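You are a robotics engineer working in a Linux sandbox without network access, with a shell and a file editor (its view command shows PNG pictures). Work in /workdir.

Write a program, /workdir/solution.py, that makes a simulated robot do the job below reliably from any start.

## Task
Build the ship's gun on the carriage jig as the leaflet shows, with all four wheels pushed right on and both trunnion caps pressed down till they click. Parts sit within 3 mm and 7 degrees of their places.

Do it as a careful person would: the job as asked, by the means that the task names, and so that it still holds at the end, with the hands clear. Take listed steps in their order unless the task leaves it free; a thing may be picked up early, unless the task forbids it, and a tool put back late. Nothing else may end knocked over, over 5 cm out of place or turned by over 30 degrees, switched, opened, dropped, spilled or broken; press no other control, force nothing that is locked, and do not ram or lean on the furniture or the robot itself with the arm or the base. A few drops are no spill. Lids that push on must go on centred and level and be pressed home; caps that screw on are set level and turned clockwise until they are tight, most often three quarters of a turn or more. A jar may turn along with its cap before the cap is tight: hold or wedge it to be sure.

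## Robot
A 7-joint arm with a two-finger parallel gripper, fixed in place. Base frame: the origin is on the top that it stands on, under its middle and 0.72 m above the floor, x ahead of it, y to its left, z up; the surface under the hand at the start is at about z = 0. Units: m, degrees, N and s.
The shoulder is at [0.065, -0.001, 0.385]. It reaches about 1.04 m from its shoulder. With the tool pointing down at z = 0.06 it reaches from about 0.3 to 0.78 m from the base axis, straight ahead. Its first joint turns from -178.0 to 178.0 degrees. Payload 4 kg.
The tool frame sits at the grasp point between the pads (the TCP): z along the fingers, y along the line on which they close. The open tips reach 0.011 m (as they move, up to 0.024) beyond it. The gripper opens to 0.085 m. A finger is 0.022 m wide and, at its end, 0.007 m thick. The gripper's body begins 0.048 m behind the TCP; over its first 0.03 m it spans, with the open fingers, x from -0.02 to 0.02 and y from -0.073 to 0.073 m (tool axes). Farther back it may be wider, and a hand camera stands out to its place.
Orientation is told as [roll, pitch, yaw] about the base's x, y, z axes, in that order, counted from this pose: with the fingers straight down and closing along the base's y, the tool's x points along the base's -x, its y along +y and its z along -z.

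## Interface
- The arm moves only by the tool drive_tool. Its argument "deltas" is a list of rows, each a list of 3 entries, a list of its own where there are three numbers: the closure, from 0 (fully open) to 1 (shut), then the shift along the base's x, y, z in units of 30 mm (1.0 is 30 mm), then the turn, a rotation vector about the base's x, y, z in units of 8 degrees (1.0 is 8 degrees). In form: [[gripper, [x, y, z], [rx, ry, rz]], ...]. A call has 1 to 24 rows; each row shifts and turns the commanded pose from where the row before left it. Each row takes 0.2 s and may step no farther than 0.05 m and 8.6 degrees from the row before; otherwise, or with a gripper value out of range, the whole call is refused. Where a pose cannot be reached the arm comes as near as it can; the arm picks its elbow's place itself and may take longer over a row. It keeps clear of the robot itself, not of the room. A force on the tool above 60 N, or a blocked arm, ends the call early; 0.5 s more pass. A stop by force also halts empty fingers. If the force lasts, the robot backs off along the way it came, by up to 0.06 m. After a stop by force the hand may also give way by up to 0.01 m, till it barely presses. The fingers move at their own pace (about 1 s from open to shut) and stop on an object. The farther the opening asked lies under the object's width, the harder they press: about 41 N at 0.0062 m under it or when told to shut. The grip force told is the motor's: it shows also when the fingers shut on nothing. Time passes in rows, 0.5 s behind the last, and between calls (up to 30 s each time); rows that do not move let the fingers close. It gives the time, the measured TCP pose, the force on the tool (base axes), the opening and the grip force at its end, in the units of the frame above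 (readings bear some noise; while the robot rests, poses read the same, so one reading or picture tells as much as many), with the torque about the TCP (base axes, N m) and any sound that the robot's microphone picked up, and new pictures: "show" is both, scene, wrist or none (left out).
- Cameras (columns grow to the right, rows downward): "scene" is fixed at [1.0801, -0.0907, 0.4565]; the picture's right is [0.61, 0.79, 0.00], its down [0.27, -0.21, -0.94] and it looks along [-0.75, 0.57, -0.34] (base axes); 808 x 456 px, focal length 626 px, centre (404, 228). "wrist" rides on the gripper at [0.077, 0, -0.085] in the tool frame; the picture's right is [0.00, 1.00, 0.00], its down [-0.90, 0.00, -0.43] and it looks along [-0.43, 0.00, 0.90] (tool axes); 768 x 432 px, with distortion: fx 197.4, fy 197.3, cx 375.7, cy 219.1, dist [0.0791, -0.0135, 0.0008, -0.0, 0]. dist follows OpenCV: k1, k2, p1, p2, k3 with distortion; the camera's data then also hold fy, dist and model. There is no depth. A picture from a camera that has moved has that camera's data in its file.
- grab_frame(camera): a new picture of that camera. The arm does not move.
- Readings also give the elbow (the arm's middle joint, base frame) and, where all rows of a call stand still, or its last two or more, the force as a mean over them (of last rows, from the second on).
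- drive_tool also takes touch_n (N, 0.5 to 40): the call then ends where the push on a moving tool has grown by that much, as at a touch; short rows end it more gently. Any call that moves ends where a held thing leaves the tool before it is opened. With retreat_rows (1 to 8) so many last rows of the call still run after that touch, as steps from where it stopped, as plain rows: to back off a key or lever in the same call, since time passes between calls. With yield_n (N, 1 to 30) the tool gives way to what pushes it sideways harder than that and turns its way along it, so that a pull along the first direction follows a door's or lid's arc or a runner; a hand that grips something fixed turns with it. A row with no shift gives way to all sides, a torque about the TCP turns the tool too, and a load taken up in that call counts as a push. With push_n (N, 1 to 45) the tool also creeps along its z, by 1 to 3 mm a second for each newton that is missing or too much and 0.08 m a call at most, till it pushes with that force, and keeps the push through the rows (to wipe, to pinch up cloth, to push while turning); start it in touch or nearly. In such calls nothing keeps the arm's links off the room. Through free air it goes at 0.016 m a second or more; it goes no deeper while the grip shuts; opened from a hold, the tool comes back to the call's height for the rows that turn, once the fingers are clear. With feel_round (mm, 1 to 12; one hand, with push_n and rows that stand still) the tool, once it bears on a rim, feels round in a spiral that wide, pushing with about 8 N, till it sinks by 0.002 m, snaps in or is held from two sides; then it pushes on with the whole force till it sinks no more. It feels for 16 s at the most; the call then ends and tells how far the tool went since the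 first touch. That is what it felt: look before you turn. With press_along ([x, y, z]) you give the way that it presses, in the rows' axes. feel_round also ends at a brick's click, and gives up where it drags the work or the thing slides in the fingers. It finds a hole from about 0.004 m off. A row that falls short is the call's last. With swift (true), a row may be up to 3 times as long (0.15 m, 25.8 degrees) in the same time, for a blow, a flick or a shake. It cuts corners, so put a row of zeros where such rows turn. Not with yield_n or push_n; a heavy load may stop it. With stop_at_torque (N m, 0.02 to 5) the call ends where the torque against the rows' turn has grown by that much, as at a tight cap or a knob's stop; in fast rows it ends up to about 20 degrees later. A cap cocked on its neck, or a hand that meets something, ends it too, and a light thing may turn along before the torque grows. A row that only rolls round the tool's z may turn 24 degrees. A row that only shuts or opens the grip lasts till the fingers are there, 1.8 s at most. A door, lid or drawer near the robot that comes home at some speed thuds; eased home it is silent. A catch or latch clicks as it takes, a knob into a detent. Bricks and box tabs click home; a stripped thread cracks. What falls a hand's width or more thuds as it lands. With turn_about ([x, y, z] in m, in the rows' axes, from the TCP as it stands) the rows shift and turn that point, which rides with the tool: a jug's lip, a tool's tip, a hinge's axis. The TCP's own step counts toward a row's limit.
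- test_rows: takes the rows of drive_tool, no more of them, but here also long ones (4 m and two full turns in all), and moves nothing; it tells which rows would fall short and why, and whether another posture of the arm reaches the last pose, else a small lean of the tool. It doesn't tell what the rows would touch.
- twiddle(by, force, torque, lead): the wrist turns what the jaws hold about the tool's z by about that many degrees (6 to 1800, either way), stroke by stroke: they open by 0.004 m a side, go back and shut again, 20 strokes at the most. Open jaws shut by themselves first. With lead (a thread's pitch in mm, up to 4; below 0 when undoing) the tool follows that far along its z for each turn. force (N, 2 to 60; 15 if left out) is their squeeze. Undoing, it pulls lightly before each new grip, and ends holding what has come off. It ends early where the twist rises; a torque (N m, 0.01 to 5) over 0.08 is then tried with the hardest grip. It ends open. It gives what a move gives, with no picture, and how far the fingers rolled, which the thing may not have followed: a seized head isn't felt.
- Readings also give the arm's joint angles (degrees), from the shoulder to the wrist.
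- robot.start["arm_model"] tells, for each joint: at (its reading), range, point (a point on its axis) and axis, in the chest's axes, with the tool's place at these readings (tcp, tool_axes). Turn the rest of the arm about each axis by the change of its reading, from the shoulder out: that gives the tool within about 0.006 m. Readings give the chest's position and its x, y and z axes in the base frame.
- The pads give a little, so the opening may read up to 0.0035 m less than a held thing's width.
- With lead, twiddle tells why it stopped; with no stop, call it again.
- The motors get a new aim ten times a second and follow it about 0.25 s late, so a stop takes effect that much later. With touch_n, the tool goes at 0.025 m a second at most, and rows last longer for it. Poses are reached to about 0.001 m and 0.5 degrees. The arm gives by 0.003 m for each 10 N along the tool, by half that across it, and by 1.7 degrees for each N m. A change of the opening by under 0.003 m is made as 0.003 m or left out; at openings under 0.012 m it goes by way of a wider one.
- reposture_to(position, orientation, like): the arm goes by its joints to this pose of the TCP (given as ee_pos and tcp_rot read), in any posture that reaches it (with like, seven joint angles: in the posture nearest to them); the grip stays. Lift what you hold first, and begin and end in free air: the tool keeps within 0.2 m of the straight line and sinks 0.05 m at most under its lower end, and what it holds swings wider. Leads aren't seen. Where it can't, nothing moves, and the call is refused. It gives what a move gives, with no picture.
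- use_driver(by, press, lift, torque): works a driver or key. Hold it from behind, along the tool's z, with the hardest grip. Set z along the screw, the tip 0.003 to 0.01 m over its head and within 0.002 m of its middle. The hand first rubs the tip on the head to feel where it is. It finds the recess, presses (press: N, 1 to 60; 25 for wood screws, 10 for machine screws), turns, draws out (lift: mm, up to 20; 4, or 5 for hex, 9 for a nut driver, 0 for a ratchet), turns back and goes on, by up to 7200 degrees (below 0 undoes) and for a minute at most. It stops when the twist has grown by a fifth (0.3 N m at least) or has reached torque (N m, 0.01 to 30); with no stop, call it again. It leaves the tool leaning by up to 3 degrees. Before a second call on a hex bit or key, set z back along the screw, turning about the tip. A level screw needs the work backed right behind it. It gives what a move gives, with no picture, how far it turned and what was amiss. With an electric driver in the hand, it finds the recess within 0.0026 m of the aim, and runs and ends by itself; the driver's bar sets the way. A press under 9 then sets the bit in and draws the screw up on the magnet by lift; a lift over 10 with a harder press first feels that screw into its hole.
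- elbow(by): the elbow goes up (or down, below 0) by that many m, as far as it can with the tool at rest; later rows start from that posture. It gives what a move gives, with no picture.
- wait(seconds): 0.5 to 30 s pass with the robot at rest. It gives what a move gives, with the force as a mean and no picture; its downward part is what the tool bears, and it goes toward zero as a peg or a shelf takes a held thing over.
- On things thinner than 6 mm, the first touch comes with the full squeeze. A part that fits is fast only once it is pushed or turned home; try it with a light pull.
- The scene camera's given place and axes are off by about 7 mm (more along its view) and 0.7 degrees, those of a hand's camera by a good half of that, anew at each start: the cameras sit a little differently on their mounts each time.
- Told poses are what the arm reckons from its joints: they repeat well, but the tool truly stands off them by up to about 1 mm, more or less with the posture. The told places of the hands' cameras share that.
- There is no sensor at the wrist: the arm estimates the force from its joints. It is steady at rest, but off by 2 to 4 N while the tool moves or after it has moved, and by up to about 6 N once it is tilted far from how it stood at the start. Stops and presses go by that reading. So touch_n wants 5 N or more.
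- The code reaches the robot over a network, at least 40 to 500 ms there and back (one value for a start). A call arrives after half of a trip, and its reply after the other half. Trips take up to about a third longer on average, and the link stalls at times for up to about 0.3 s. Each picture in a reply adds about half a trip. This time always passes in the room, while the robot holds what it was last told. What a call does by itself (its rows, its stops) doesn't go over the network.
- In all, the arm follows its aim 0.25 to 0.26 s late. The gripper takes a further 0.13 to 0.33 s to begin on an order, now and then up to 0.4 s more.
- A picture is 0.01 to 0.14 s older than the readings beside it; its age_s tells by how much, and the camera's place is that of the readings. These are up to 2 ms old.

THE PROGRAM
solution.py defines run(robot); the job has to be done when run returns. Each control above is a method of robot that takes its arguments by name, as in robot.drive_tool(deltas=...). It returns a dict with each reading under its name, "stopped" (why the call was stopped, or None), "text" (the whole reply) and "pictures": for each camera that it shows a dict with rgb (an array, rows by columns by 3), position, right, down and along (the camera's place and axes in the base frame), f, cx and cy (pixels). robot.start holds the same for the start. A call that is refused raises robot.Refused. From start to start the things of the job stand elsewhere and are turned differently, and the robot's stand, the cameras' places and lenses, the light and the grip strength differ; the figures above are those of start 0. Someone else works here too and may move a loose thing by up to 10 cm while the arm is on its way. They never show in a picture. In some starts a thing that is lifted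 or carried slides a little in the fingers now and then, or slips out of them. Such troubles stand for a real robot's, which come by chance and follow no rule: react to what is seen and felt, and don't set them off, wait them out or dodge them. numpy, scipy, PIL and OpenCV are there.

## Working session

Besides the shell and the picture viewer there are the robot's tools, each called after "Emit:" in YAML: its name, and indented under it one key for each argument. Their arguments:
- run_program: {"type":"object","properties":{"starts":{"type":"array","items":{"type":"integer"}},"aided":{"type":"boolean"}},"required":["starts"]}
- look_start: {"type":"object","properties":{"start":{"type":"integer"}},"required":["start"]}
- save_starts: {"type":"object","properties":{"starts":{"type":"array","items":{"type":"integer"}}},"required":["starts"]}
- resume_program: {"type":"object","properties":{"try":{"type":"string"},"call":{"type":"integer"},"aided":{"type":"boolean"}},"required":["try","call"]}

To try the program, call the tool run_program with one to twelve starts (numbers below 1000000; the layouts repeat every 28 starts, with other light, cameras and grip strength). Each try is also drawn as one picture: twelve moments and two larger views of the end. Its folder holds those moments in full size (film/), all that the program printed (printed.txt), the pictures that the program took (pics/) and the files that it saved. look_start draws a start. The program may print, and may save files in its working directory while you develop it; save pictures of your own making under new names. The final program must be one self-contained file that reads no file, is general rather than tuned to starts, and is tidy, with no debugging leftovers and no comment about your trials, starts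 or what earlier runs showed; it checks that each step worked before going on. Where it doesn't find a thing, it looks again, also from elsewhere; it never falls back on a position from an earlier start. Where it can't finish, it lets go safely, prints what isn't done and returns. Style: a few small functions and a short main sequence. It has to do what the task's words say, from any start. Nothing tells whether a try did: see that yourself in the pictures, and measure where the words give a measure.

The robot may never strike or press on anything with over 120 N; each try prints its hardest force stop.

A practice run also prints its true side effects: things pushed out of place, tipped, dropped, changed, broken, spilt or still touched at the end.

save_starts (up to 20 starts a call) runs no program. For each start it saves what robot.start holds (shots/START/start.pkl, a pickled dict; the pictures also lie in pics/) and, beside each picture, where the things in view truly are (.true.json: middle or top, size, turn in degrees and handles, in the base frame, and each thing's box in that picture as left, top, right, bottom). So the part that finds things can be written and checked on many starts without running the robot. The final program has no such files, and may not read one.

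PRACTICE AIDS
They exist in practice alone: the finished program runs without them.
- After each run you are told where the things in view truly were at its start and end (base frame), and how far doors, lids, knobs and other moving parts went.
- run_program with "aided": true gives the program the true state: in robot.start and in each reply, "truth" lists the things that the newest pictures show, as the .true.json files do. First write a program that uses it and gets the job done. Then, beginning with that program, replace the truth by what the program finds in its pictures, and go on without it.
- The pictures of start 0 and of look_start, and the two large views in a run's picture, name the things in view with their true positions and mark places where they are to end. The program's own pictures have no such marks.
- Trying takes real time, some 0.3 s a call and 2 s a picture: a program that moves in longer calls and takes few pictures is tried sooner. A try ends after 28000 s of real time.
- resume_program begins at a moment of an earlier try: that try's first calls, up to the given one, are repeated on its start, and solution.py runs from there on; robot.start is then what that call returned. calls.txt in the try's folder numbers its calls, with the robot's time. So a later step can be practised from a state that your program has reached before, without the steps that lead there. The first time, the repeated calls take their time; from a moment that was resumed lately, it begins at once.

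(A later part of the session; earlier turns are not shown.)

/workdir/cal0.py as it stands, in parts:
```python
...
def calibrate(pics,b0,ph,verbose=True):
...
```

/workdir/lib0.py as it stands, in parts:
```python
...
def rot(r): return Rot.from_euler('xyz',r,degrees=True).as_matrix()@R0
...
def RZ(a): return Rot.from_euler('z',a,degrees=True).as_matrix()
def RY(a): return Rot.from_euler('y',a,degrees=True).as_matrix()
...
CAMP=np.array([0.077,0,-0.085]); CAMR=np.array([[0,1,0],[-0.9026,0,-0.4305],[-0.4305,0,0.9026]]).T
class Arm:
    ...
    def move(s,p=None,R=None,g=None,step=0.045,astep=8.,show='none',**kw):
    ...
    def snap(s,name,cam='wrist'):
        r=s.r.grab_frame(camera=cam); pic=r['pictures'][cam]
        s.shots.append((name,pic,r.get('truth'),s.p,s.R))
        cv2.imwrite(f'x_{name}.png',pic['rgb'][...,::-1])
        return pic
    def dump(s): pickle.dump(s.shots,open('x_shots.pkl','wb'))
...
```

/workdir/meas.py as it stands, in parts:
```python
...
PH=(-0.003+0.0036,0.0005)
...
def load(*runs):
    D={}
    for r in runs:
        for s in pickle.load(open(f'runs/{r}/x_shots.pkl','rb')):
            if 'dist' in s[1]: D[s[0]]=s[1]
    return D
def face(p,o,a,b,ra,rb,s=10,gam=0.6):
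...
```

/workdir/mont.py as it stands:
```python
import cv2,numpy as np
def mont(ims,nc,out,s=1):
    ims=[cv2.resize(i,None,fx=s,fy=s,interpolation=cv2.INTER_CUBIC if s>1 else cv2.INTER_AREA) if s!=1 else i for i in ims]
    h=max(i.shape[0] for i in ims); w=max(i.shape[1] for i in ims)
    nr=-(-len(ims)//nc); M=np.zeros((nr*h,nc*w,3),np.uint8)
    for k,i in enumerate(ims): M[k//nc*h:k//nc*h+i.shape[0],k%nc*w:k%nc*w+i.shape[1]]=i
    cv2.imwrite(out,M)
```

View /workdir/v/a.png

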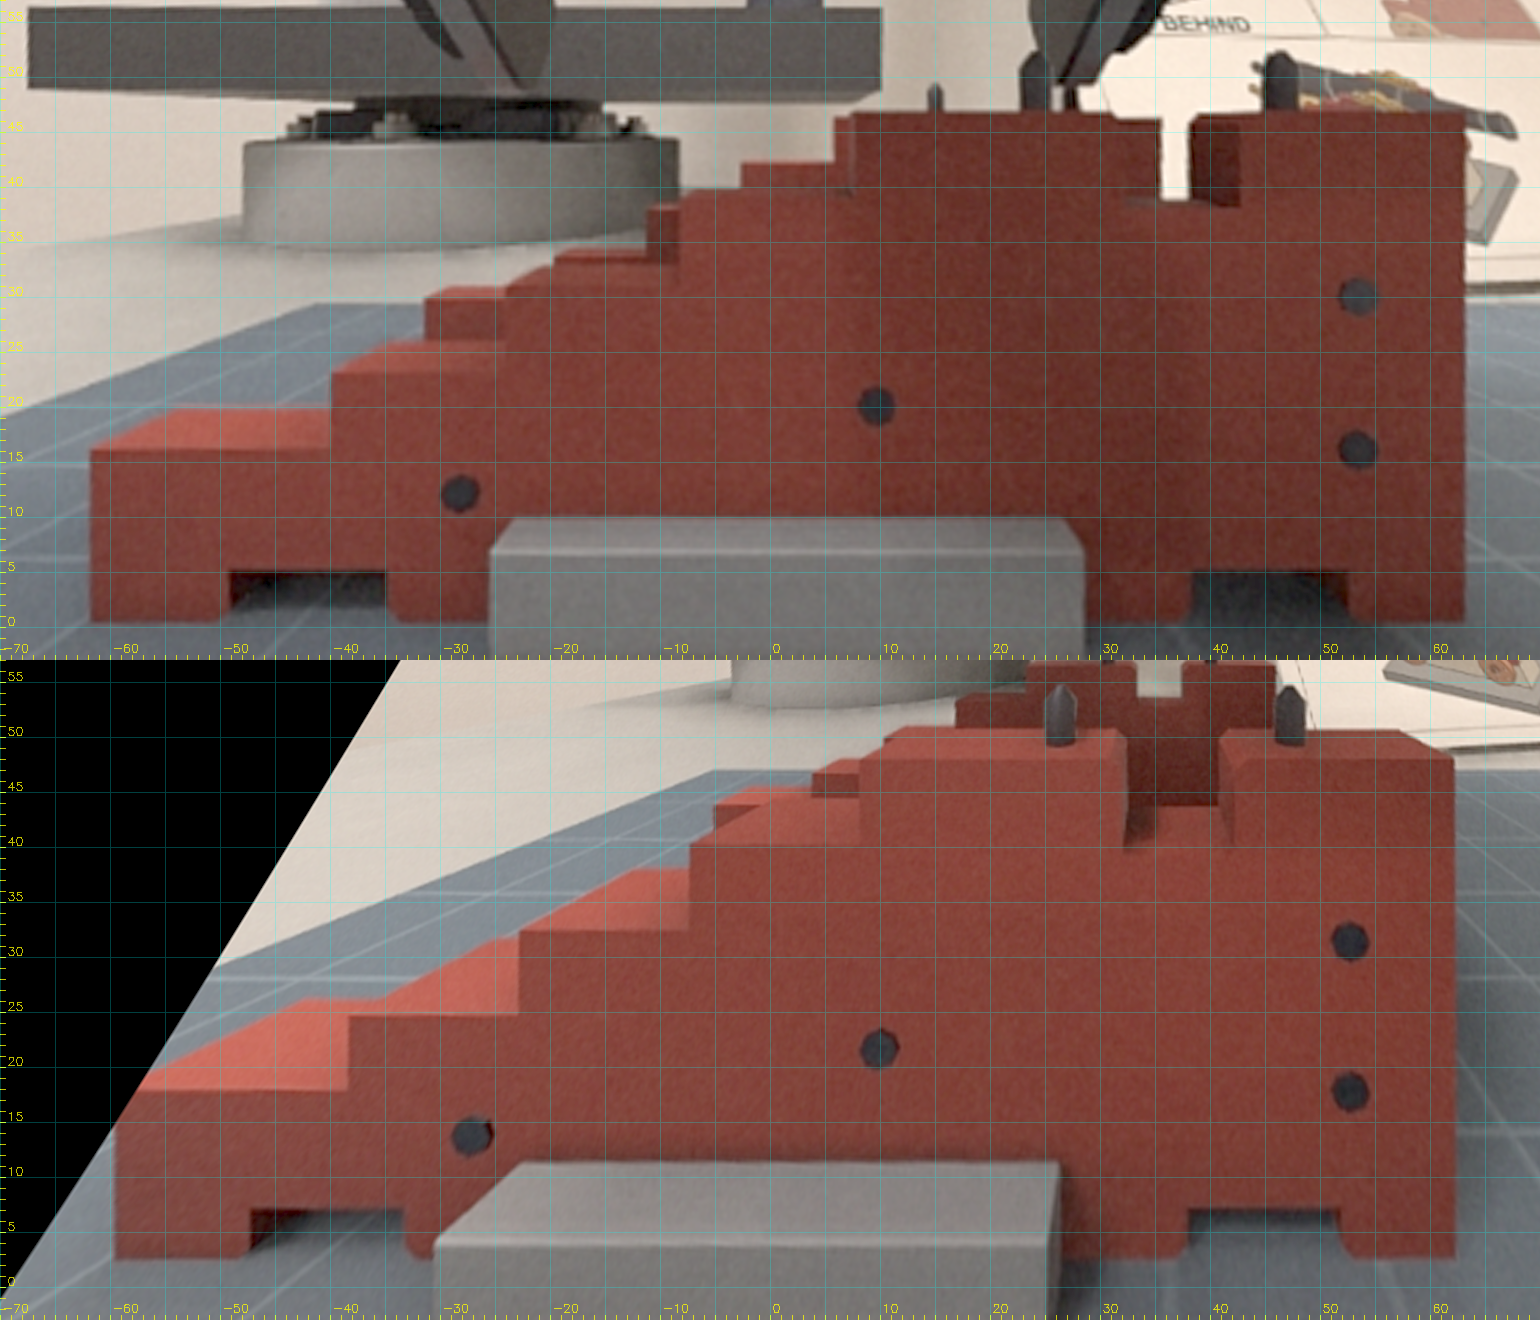

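View /workdir/v/b.png

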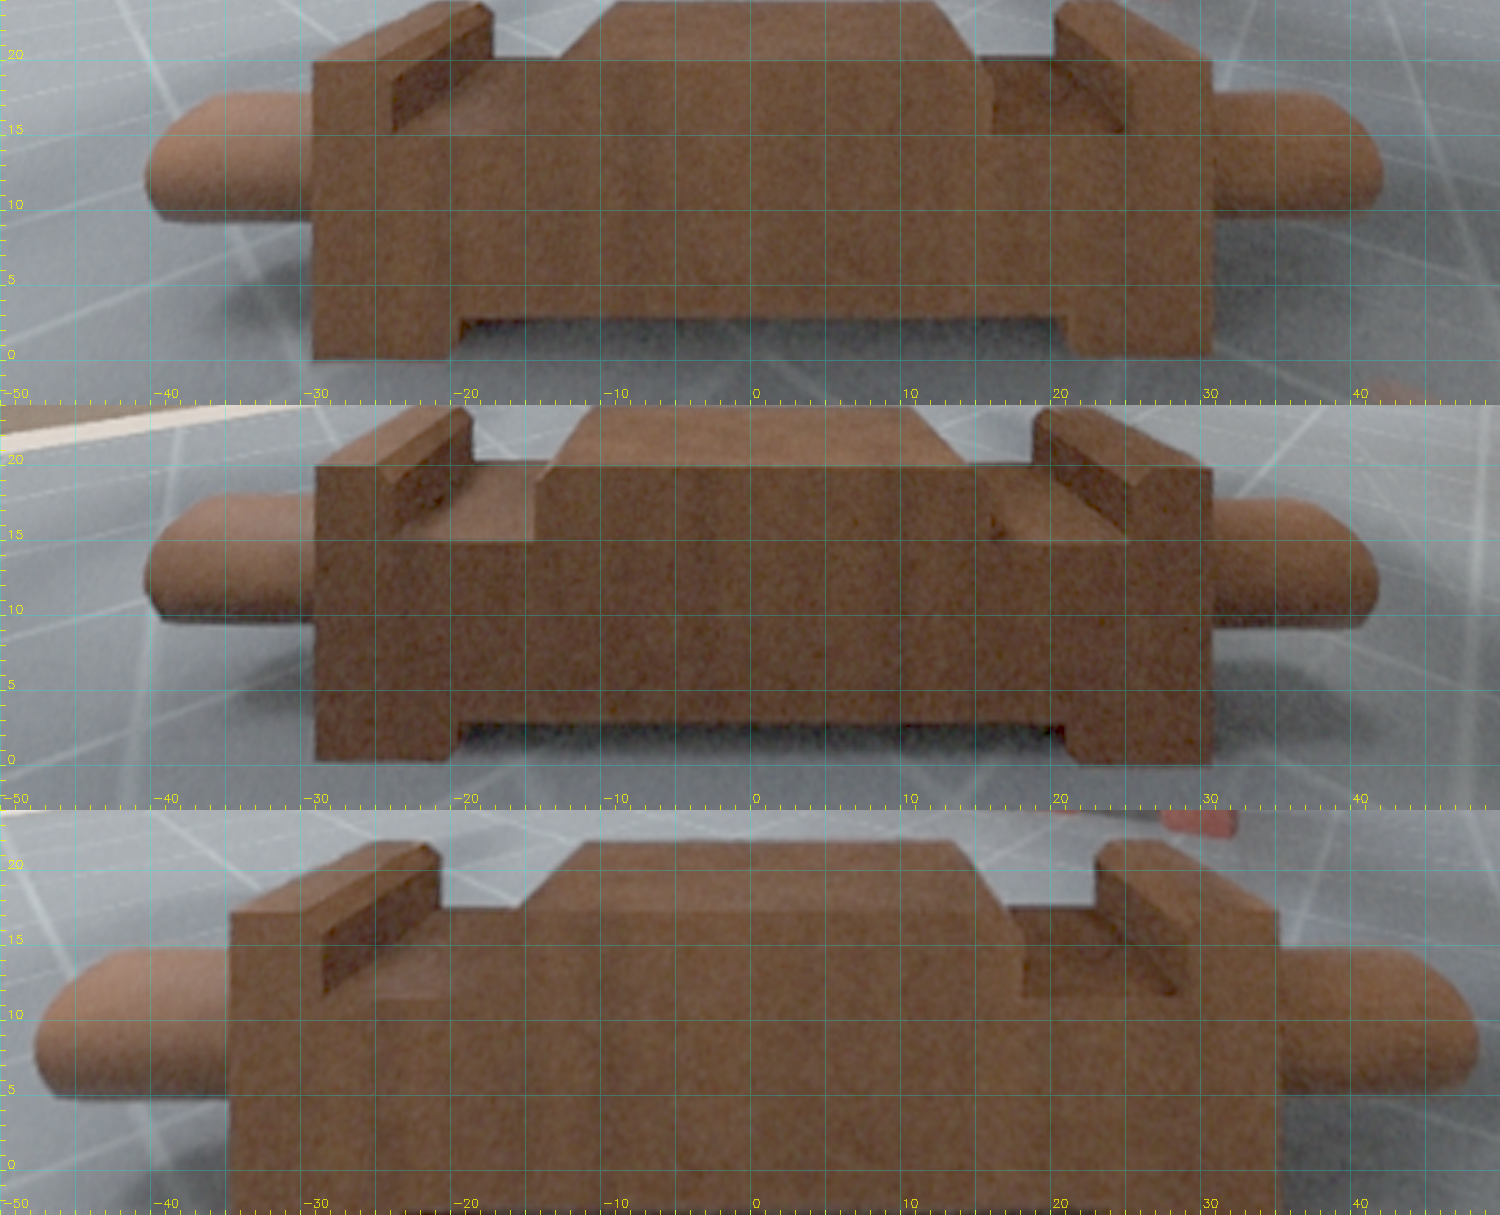

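```bash
cd /workdir; python3 -c "
from meas import *
D=load('007_start0','006_start0')
Z=[0,0,1]
a=RZ(-6)@[1,0,0]; n=RZ(-6)@[0,1,0]
c=np.array([0.474,0.393,0.009])
I=[face(D['2quoin'],c+n*0.011,a,Z,(-30,30),(-3,27),12),face(D['11quoin'],c-n*0.011,a,Z,(-30,30),(-3,27),12),
face(D['8jig'],[0.355+0.02,0.4,0.009],[0,1,0],Z,(-80,-20),(5,38),12),face(D['0jig'],[0.355,0.4+0.06,0.009],[1,0,0],Z,(-30,30),(5,38),12),
face(D['quoin180a'],c+[0,0,0.023],a,n,(-30,30),(-15,15),12),face(D['13wheel'],[0.43+0.005,0.54,0.009],[0,1,0],Z,(-30,30),(0,33),12)]
mont(I,2,'v/a.png')
U=[0,1,0];V=[-1,0,0]
I=[face(D['barrel270a'],[0.31,0.623,0.028],U,V,(-100,100),(-27,27),7.5,0.45),face(D['barrel180a'],[0.31,0.623,0.028],U,V,(-100,100),(-27,27),7.5,0.45),
face(D['10barrel'],[0.31,0.623,0.028],U,RY(-30)@Z,(-100,100),(-22,22),7.5,0.45)]
mont(I,1,'v/b.png')
"
```

```text
(no output)
```

View /workdir/v/a.png

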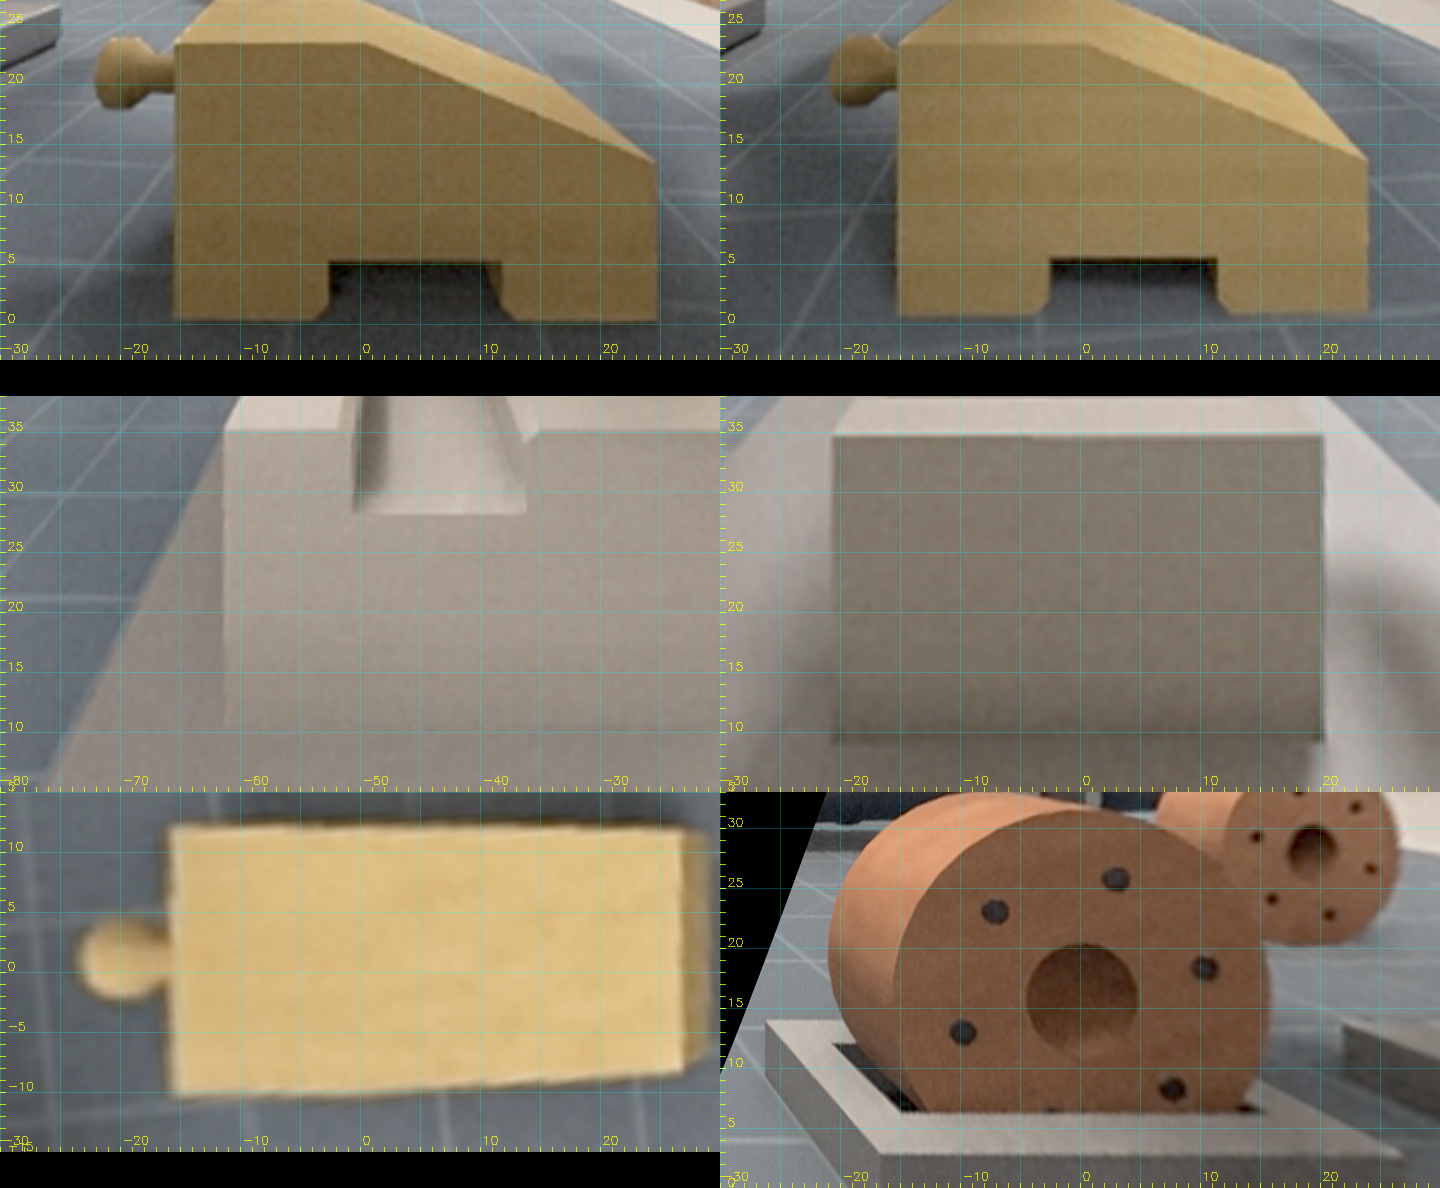

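View /workdir/v/b.png

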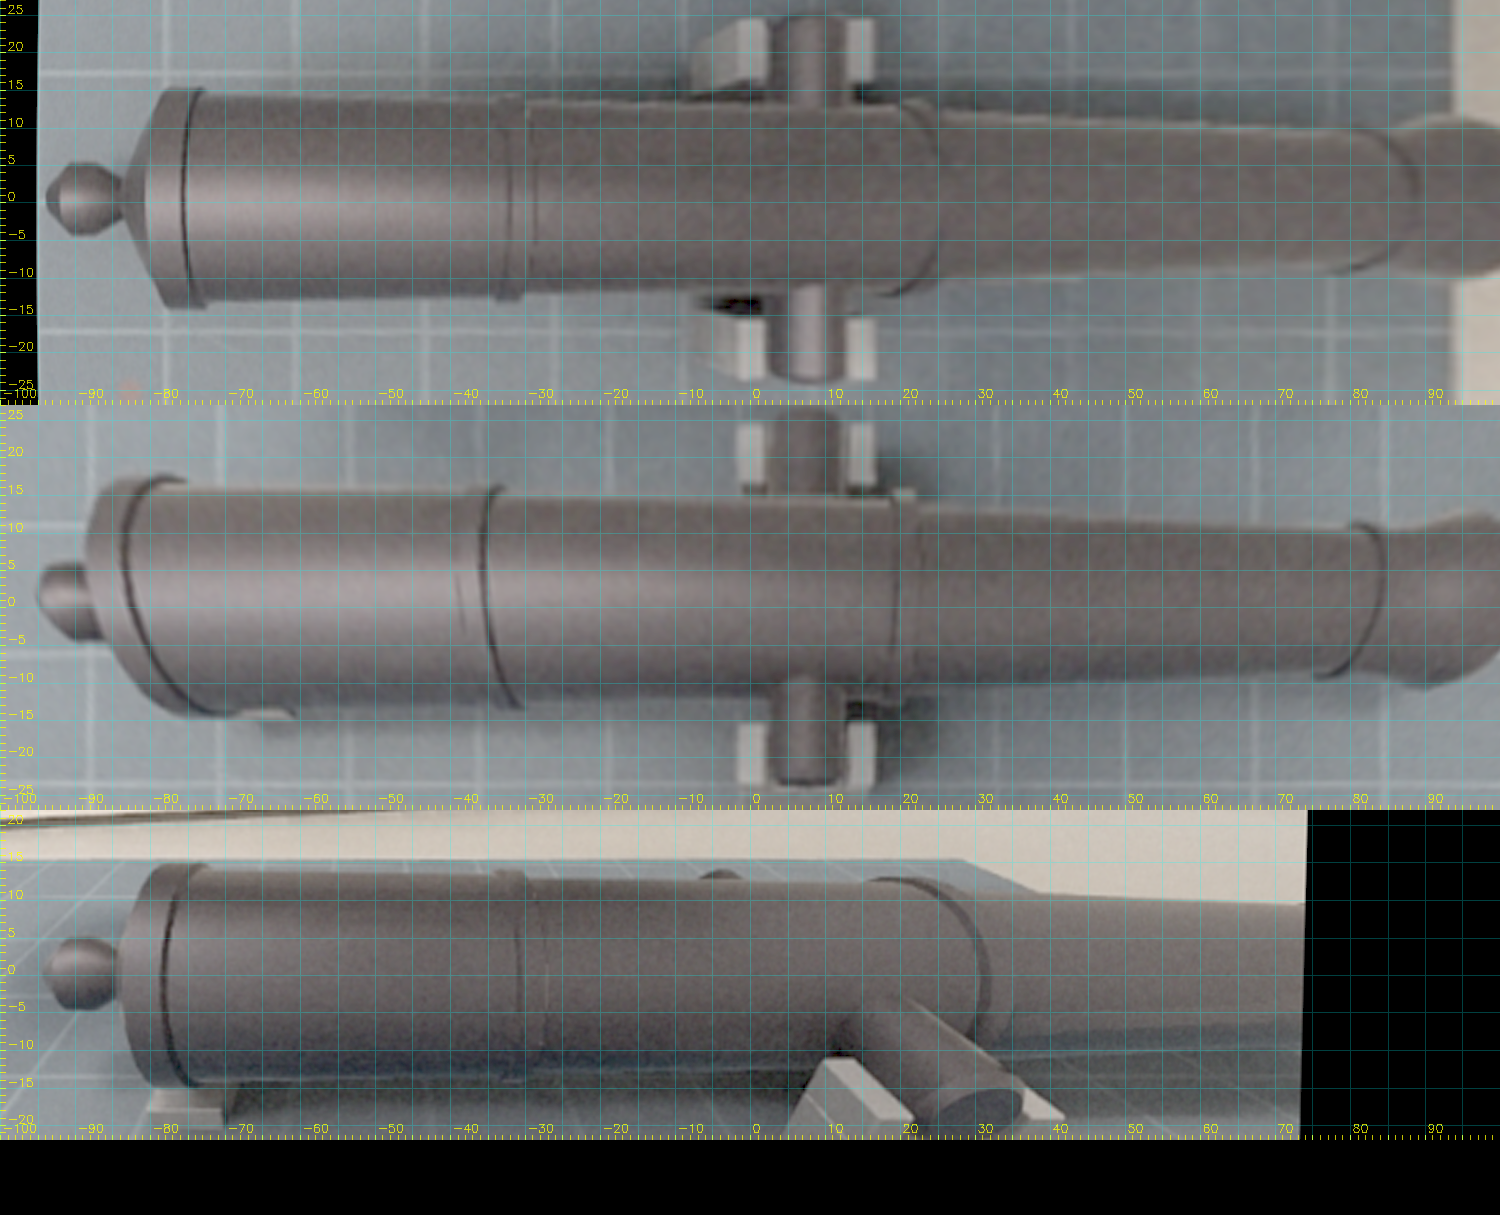

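```bash
cd /workdir
cat > ex.py <<'E'
def side(A,name,t,yaw,d,cz,pitch):
    h=RZ(yaw)@np.array([1.,0,0])
    R=rot([0,-pitch,yaw])
    p=np.array([t[0],t[1],cz])-h*d-R@CAMP
    A.move([A.p[0],A.p[1],0.2])
    y0=A.yaw; p0=A.pitch
    for k in range(1,4):
        A.move(A.p+(np.array([p[0],p[1],0.2])-A.p)/(4-k),rot([0,-(p0+(pitch-p0)*k/3),y0+(yaw-y0)*k/3]))
    A.yaw=yaw; A.pitch=pitch
    txt=A.r.test_rows(deltas=[[0,list((p-A.p)/.03),list(np.degrees(Rot.from_matrix(R@A.R.T).as_rotvec())/8)]])['text']
    if 'every' not in txt or np.linalg.norm(A.p[:2]-p[:2])>0.01: print(name,txt); return
    A.move(p,R,step=0.02)
    A.last=A.r.wait(seconds=0.5)
    A.snap(name)
def pr(A,t): 
    L=A.last; print(t,L['time'],L['ee_pos'],L['tcp_rot'],L['contact_force'],L['finger_gap'],L['gripper_force'],L['stopped'])
def run(robot):
    A=Arm(robot)
    A.move([0.3,0.45,0.35],rot([0,0,-45]))
    A.move([0.3,0.45,0.25],rot([0,0,-90])); A.yaw=-90; A.pitch=0
    A.snap('o1')
    A.move([0.205,0.45,0.08],rot([0,0,-90]),g=1); pr(A,'a')
    for k in range(2):
        A.last=robot.drive_tool(deltas=[[1,[0,0,0],[0,0,0]]]); pr(A,'zero')
    for k in range(4):
        A.last=robot.drive_tool(deltas=[[1,[0.01,0,0],[0,0,0.025]]]); pr(A,'0.3')
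    for k in range(4):
        A.last=robot.drive_tool(deltas=[[1,[-0.01,0,0],[0,0,-0.025]]]); pr(A,'-0.3')
    for k in range(3):
        A.move([0.205,0.45,0.08],rot([0,0,-90])); pr(A,'fix')
    A.snap('closed')
    A.move([0.205,0.45,0.06],step=0.002,touch_n=6); pr(A,'touch'); print(A.last['text'])
    A.last=robot.wait(seconds=1); pr(A,'wait')
    for k in range(3):
        A.last=robot.drive_tool(deltas=[[1,[0,0,-0.03],[0,0,0]]]); pr(A,'down.9')
    for k in range(2):
        A.last=robot.drive_tool(deltas=[[1,[0,0,0],[0,0,0]]]); pr(A,'zero')
    A.move([0.205,0.45,0.08]); pr(A,'up')
    A.move([0.245,0.45,0.08]); A.move([0.245,0.45,0.055]); pr(A,'side')
    A.move([0.22,0.45,0.055],step=0.002,touch_n=30); pr(A,'push')
    A.move([0.245,0.45,0.055]); pr(A,'back')
    A.move([0.245,0.45,0.15])
    for g in (0.9,0.8,0.7,0.6,0.4,0.2,0):
        A.move(g=g); pr(A,f'g{g}'); A.snap(f'g{g}')
    K=(0.335,0.725);K2=(0.28,0.725);W=(0.335,0.59)
    for nm,t,yaw,d,cz,pitch in [('capA',K2,0,.045,.06,40),('capB',K2,0,.03,.06,30),('capC',K,-270,.04,.06,35),('wheelA',W,-270,.04,.065,35),('wheelB',(0.28,0.59),0,.045,.065,40),('barA',(0.16,0.75),-180,.05,.08,25)]:
        side(A,nm,t,yaw,d,cz,pitch)
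    A.dump()
E
cat lib0.py ex.py > solution.py
```

```text
(no output)
```

Emit:
run_program:
  starts: [6]
  aided: true

```text
start 6: the program ran to its end; ended at 89 s after 84 calls; force stops 0; side effects: none; picture: runs/008_start6/film.png
truly, at the start (base frame, m): axletree middle [0.342, 0.311, 0.019], turned 31.0 degrees; carriage cheek middle [0.13, 0.234, 0.036], turned 90.0 degrees; axletree middle [0.225, 0.281, 0.019], turned 177.0 degrees; carriage cheek middle [0.185, 0.234, 0.036], turned 90.0 degrees; carriage wheel middle [0.28, 0.59, 0.024], turned 90.0 degrees; carriage wheel middle [0.28, 0.652, 0.024], turned 90.0 degrees; carriage wheel middle [0.335, 0.59, 0.024], turned 90.0 degrees; carriage wheel middle [0.335, 0.652, 0.024], turned 90.0 degrees; quoin middle [0.426, 0.361, 0.012], turned 38.0 degrees; gun barrel middle [0.16, 0.673, 0.028], turned 90.0 degrees; trunnion cap middle [0.28, 0.725, 0.021], turned 90.0 degrees; trunnion cap middle [0.335, 0.725, 0.021], turned 90.0 degrees; carriage jig middle [0.205, 0.45, 0.027], turned 90.0 degrees; gun carriage leaflet middle [-0.081, 0.559, 0.133], turned 86.0 degrees; gun carriage board middle [0.24, 0.45, 0.014], turned 90.0 degrees
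truly, at the end (base frame, m): axletree middle [0.342, 0.311, 0.019], turned 31.0 degrees; carriage cheek middle [0.13, 0.234, 0.036], turned 90.0 degrees; axletree middle [0.225, 0.281, 0.019], turned 177.0 degrees; carriage cheek middle [0.185, 0.234, 0.036], turned 90.0 degrees; carriage wheel middle [0.28, 0.59, 0.025], turned 90.0 degrees; carriage wheel middle [0.28, 0.652, 0.024], turned 90.0 degrees; carriage wheel middle [0.335, 0.59, 0.025], turned 90.0 degrees; carriage wheel middle [0.335, 0.652, 0.025], turned 90.0 degrees; quoin middle [0.426, 0.361, 0.012], turned 38.0 degrees; gun barrel middle [0.16, 0.674, 0.028], turned 90.0 degrees; trunnion cap middle [0.28, 0.725, 0.021], turned 90.0 degrees; trunnion cap middle [0.335, 0.725, 0.021], turned 90.0 degrees; gun carriage board middle [0.24, 0.45, 0.014], turned 90.0 degrees; carriage jig middle [0.194, 0.45, 0.027], turned 89.0 degrees; gun carriage leaflet middle [-0.081, 0.559, 0.133], turned 86.0 degrees
[79.3, 50.5, 11.5, 101.6, -18.2, 29.9, 34.0]
elbow: [0.1261, 0.3191, 0.6521]
joints allow a turn about the tool's z of: [250.0, -210.0]
chest position: [0.0001, 0.0001, 0.3847]
chest axes: [[1.0, 0.0, 0.0], [0.0, 1.0, 0.0], [0.0, 0.0, 1.0]]
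stopped in row 9: the force on the tool changed by as much as was asked; the commanded pose now lies on the row's line, as far along as the tool got
wait 19.9 [0.2054, 0.4501, 0.068] [-0.1, -0.1, -90.1] [-1.5, -0.3, -0.1] 0.0 24.8 None
down.9 20.7 [0.2054, 0.4501, 0.068] [-0.1, 0.0, -90.1] [-1.5, -0.9, 2.3] 0.0 24.9 None
down.9 21.5 [0.2054, 0.4501, 0.068] [-0.1, 0.0, -90.1] [-1.7, -1.6, 4.5] 0.0 24.7 None
down.9 22.3 [0.2054, 0.4501, 0.068] [-0.1, 0.0, -90.1] [-1.8, -1.9, 5.7] 0.0 24.5 None
zero 23.1 [0.2054, 0.4501, 0.068] [-0.1, 0.0, -90.1] [-1.8, -1.8, 5.8] 0.0 24.9 None
zero 23.9 [0.2054, 0.4501, 0.068] [-0.1, 0.0, -90.1] [-1.8, -1.9, 5.6] 0.0 25.1 None
up 24.7 [0.2052, 0.449, 0.0773] [-0.1, 0.1, -90.1] [-0.5, -0.3, -2.0] 0.0 24.5 None
side 26.3 [0.245, 0.4506, 0.0554] [-0.1, 0.2, -90.1] [0.2, 0.9, -0.4] 0.0 24.7 None
push 29.5 [0.2268, 0.4506, 0.0572] [0.4, 0.3, -90.2] [7.4, 1.3, 1.6] 0.0 24.7 None
back 30.4 [0.2383, 0.4498, 0.0526] [-0.1, 0.2, -90.1] [-1.7, 0.3, -0.7] 0.0 24.8 None
g0.9 33.0 [0.245, 0.4499, 0.1506] [-0.1, 0.2, -90.1] [-1.6, 0.7, -1.6] 0.008 0.1 None
g0.8 34.3 [0.245, 0.4499, 0.1505] [-0.1, 0.2, -90.1] [-1.6, 0.7, -1.6] 0.0168 0.1 None
g0.7 35.7 [0.245, 0.4499, 0.1505] [-0.1, 0.2, -90.1] [-1.6, 0.7, -1.6] 0.026 0.0 None
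g0.6 37.1 [0.245, 0.4499, 0.1505] [-0.1, 0.2, -90.1] [-1.6, 0.7, -1.7] 0.034 0.2 None
g0.4 38.4 [0.245, 0.4499, 0.1505] [-0.1, 0.2, -90.1] [-1.6, 0.7, -1.6] 0.0508 0.1 None
g0.2 39.8 [0.245, 0.4499, 0.1505] [-0.1, 0.2, -90.1] [-1.6, 0.7, -1.6] 0.068 0.1 None
g0 41.2 [0.245, 0.4499, 0.1505] [-0.1, 0.2, -90.1] [-1.6, 0.7, -1.6] 0.0848 0.1 None
capB would fall short: row 1 (row 1: joint 4 at its end (1 is at the shoulder); short by 0.033 m and 1.0 degrees; no clear posture reaches the last pose from here; it does with the tool turned by [13.0, 0.0, 7.0] degrees about the base axes)
capC would fall short: row 1 (row 1: joint 7 at its end (1 is at the shoulder); short by 0.165 m and 2.0 degrees; another posture of the arm reaches the last pose)
barA would fall short: row 1 (row 1: joint 4 at its end (1 is at the shoulder); short by 0.285 m and 143.0 degrees; no clear posture reaches the last pose from here; it does with the tool turned by [27.0, 0.0, -13.0] degrees about the base axes)
```

```bash
cd /workdir; cat runs/008_start6/printed.txt
```

```text
a 5.4 [0.2053, 0.4491, 0.08] [0.0, -0.1, -90.1] [-0.4, 1.5, -1.9] 0.0 1.3 None
zero 6.2 [0.2056, 0.4491, 0.0805] [-0.1, 0.0, -90.0] [-0.5, 1.5, -2.4] 0.0 24.2 None
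zero 7.0 [0.2056, 0.4491, 0.0805] [-0.1, 0.0, -90.0] [-0.4, 1.4, -2.4] 0.0 24.6 None
0.3 7.8 [0.2056, 0.4491, 0.0805] [-0.1, -0.1, -90.0] [-0.5, 1.4, -2.4] 0.0 24.2 None
0.3 8.6 [0.2067, 0.4495, 0.0808] [-0.1, 0.0, -89.5] [-1.6, 1.4, -2.0] 0.0 24.6 None
0.3 9.3 [0.2067, 0.4493, 0.0805] [-0.1, -0.1, -89.5] [-1.5, 1.4, -1.9] 0.0 24.9 None
0.3 10.2 [0.2066, 0.4493, 0.0805] [-0.1, -0.1, -89.0] [-0.9, 1.2, -1.9] 0.0 24.7 None
-0.3 10.9 [0.2066, 0.4493, 0.0805] [-0.1, -0.1, -89.0] [-0.9, 1.3, -1.8] 0.0 24.4 None
-0.3 11.7 [0.2066, 0.4493, 0.0805] [-0.1, -0.1, -89.6] [-0.1, 1.6, -1.4] 0.0 24.5 None
-0.3 12.5 [0.2066, 0.4493, 0.0804] [-0.1, -0.1, -89.5] [-0.1, 1.6, -1.5] 0.0 24.6 None
-0.3 13.3 [0.2051, 0.45, 0.0806] [-0.1, 0.0, -90.1] [0.5, 1.3, -1.8] 0.0 24.5 None
fix 14.1 [0.205, 0.4499, 0.0805] [-0.1, -0.1, -90.1] [0.2, 1.4, -1.8] 0.0 25.0 None
fix 14.9 [0.2048, 0.4501, 0.0792] [0.3, 0.1, -89.5] [-0.5, 0.9, -1.4] 0.0 25.0 None
fix 15.7 [0.2048, 0.4501, 0.0807] [-0.1, -0.1, -90.0] [-1.8, 1.0, -1.0] 0.0 24.5 None
stopped stopped in row 9: the force on the tool changed by as much as was asked; the commanded pose now lies on the row's line, as far along as the tool got
touch 18.3 [0.2055, 0.4501, 0.068] [-0.1, -0.1, -90.1] [-1.6, -0.7, 0.4] 0.0 24.5 stopped in row 9: the force on the tool changed by as much as was asked; the commanded pose now lies on the row's line, as far along as the tool got
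time: 18.3
ee_pos: [0.2055, 0.4501, 0.068]
tcp_rot: [-0.1, -0.1, -90.1]
contact_force: [-1.6, -0.7, 0.4]
torque: [0.0, -0.18, 0.07]
finger_gap: 0.0
gripper_force: 24.5
joint angles: [79.3, 50.5, 11.5, 101.6, -18.2, 29.9, 34.0]
elbow: [0.1261, 0.3191, 0.6521]
joints allow a turn about the tool's z of: [250.0, -210.0]
chest position: [0.0001, 0.0001, 0.3847]
chest axes: [[1.0, 0.0, 0.0], [0.0, 1.0, 0.0], [0.0, 0.0, 1.0]]
stopped in row 9: the force on the tool changed by as much as was asked; the commanded pose now lies on the row's line, as far along as the tool got
wait 19.9 [0.2054, 0.4501, 0.068] [-0.1, -0.1, -90.1] [-1.5, -0.3, -0.1] 0.0 24.8 None
down.9 20.7 [0.2054, 0.4501, 0.068] [-0.1, 0.0, -90.1] [-1.5, -0.9, 2.3] 0.0 24.9 None
down.9 21.5 [0.2054, 0.4501, 0.068] [-0.1, 0.0, -90.1] [-1.7, -1.6, 4.5] 0.0 24.7 None
down.9 22.3 [0.2054, 0.4501, 0.068] [-0.1, 0.0, -90.1] [-1.8, -1.9, 5.7] 0.0 24.5 None
zero 23.1 [0.2054, 0.4501, 0.068] [-0.1, 0.0, -90.1] [-1.8, -1.8, 5.8] 0.0 24.9 None
zero 23.9 [0.2054, 0.4501, 0.068] [-0.1, 0.0, -90.1] [-1.8, -1.9, 5.6] 0.0 25.1 None
up 24.7 [0.2052, 0.449, 0.0773] [-0.1, 0.1, -90.1] [-0.5, -0.3, -2.0] 0.0 24.5 None
side 26.3 [0.245, 0.4506, 0.0554] [-0.1, 0.2, -90.1] [0.2, 0.9, -0.4] 0.0 24.7 None
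push 29.5 [0.2268, 0.4506, 0.0572] [0.4, 0.3, -90.2] [7.4, 1.3, 1.6] 0.0 24.7 None
back 30.4 [0.2383, 0.4498, 0.0526] [-0.1, 0.2, -90.1] [-1.7, 0.3, -0.7] 0.0 24.8 None
g0.9 33.0 [0.245, 0.4499, 0.1506] [-0.1, 0.2, -90.1] [-1.6, 0.7, -1.6] 0.008 0.1 None
g0.8 34.3 [0.245, 0.4499, 0.1505] [-0.1, 0.2, -90.1] [-1.6, 0.7, -1.6] 0.0168 0.1 None
g0.7 35.7 [0.245, 0.4499, 0.1505] [-0.1, 0.2, -90.1] [-1.6, 0.7, -1.6] 0.026 0.0 None
g0.6 37.1 [0.245, 0.4499, 0.1505] [-0.1, 0.2, -90.1] [-1.6, 0.7, -1.7] 0.034 0.2 None
g0.4 38.4 [0.245, 0.4499, 0.1505] [-0.1, 0.2, -90.1] [-1.6, 0.7, -1.6] 0.0508 0.1 None
g0.2 39.8 [0.245, 0.4499, 0.1505] [-0.1, 0.2, -90.1] [-1.6, 0.7, -1.6] 0.068 0.1 None
g0 41.2 [0.245, 0.4499, 0.1505] [-0.1, 0.2, -90.1] [-1.6, 0.7, -1.6] 0.0848 0.1 None
capB would fall short: row 1 (row 1: joint 4 at its end (1 is at the shoulder); short by 0.033 m and 1.0 degrees; no clear posture reaches the last pose from here; it does with the tool turned by [13.0, 0.0, 7.0] degrees about the base axes)
capC would fall short: row 1 (row 1: joint 7 at its end (1 is at the shoulder); short by 0.165 m and 2.0 degrees; another posture of the arm reaches the last pose)
barA would fall short: row 1 (row 1: joint 4 at its end (1 is at the shoulder); short by 0.285 m and 143.0 degrees; no clear posture reaches the last pose from here; it does with the tool turned by [27.0, 0.0, -13.0] degrees about the base axes)
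```

```bash
cd /workdir
python3 -c "
from meas import *
D=load('008_start6')
I=[D[k]['rgb'][::-1,::-1,::-1][170:432,130:650] for k in ['capA','wheelA','wheelB']]
I=[(255*(i/255.)**0.75).astype(np.uint8) for i in I]
I+=[D[k]['rgb'][...,::-1][170:432,130:650] for k in ['closed','g0.7','g0.4']]
mont(I,3,'v/a.png')
D=load('006_start0')
U=[0,1,0];V=[-1,0,0];Z=[0,0,1]
I=[face(D['cap180a'],[0.485,0.675,0.022],U,V,(-22,22),(-12,12),12),face(D['cap90a'],[0.485,0.675,0.022],U,V,(-22,22),(-12,12),12),face(D['cap180b'],[0.4895,0.675,0.009],U,Z,(-22,22),(0,24),12)]
mont(I,3,'v/b.png')
"
```

```text
(no output)
```

View /workdir/v/a.png

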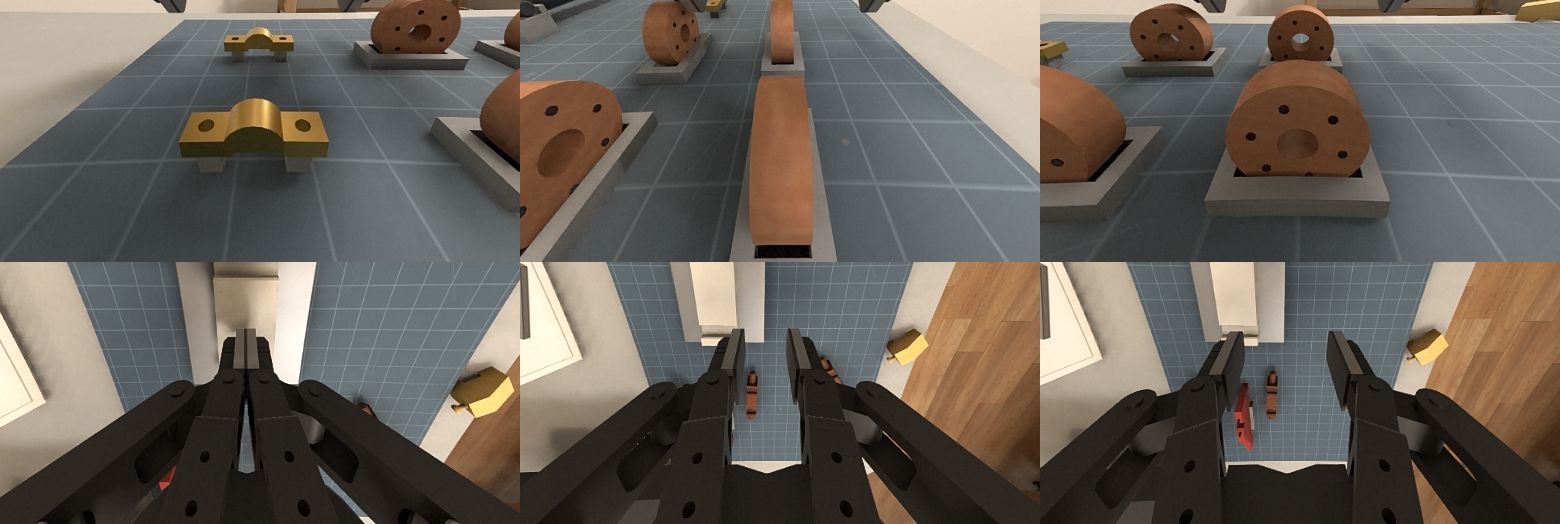

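View /workdir/v/b.png

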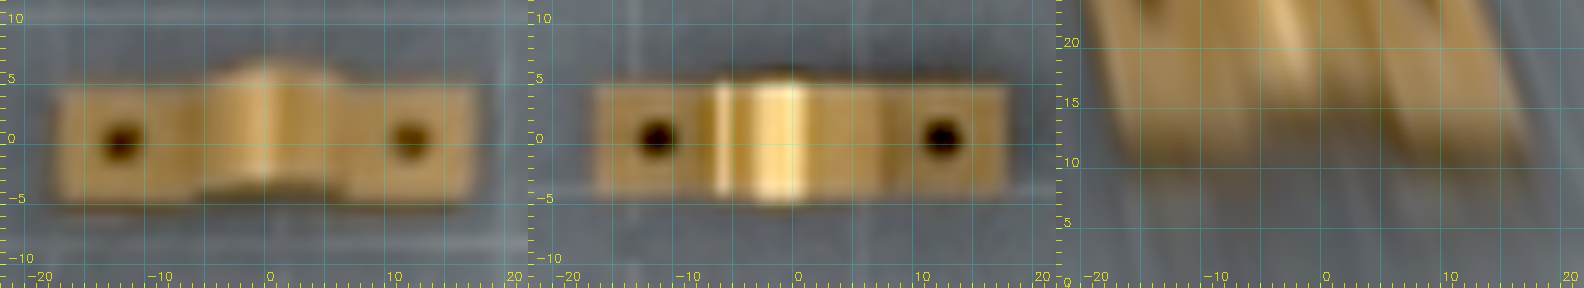

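```bash
cd /workdir; python3 - <<'E'
import meas
from meas import *
D=load('008_start6')
pics=[D[k] for k in ['closed','g0.7','g0','capA','wheelA','wheelB']]
x,Ms=calibrate(pics,[0.24,0.45,90,0.009],PH)
meas.x[:]=x
U=[0,1,0];V=[-1,0,0];Z=[0,0,1]
dx=x[6:8]-[0.24,0.45]; print(dx)
I=[face(D['capA'],[0.2755+dx[0],0.725+dx[1],0.009],U,Z,(-22,22),(0,24),15),face(D['wheelB'],[0.275+dx[0],0.59+dx[1],0.009],U,Z,(-25,25),(0,33),11),face(D['wheelB'],[0.275+dx[0],0.59+dx[1],0.015],U,V,(-25,25),(-18,10),11)]
mont(I,3,'v/b.png')
for r in ['006_start0','008_start6']:
  for k,p in list(load(r).items())[::4]:
    im=p['rgb'].astype(float); m=(im[...,2]-im[...,0])/(im.sum(2)+30)>0.035
    f=im[400:430,350:420].reshape(-1,3)
    print(k,np.median(im[m],0),np.median(f,0),im.mean().round())
E
```

```text
62 0.04700654316442602 [-5.000000e-04  2.960000e-03  7.910000e-03 -4.200000e-03  8.680000e-03
  3.400000e-04  2.405300e-01  4.503800e-01  9.010549e+01  9.000000e-03
  9.982000e-01]
72 0.07372480169281787 [-6.300000e-04  2.280000e-03  8.170000e-03 -6.930000e-03  5.490000e-03
  3.960000e-03  2.398000e-01  4.503800e-01  8.983744e+01  9.000000e-03
  9.972700e-01]
75 0.07443251713861154 [-6.300000e-04  2.340000e-03  8.100000e-03 -6.770000e-03  5.620000e-03
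  3.930000e-03  2.398300e-01  4.503600e-01  8.984279e+01  9.000000e-03
  9.976400e-01]
[-0.0001743   0.00035568]
jig180a [ 94. 102. 108.] [29. 25. 23.] 99.0
axle180a [ 94. 102. 109.] [28. 25. 22.] 99.0
wheel180a [ 91.  99. 105.] [30. 26. 23.] 106.0
barrel180a [87. 94. 99.] [25. 22. 20.] 101.0
quoin90a [79. 86. 92.] [26. 23. 20.] 92.0
cheek90a [ 94. 102. 109.] [30. 27. 23.] 93.0
cap90a [81. 88. 93.] [36. 32. 27.] 96.0
jig0a [83. 90. 95.] [32. 28. 24.] 81.0
axle0a [85. 93. 99.] [31. 27. 24.] 96.0
wheel0a [82. 89. 94.] [31. 26. 23.] 94.0
barrel0a [83. 90. 95.] [35. 30. 26.] 104.0
quoin270a [ 90.  98. 104.] [30. 27. 25.] 107.0
cheek270a [ 91. 100. 106.] [29. 25. 23.] 98.0
cap270a [83. 91. 96.] [38. 34. 30.] 107.0
o1 [ 98. 108. 112.] [43. 38. 33.] 119.0
g0.7 [ 95. 104. 108.] [35. 31. 26.] 112.0
g0 [ 97. 107. 111.] [40. 35. 30.] 113.0
```

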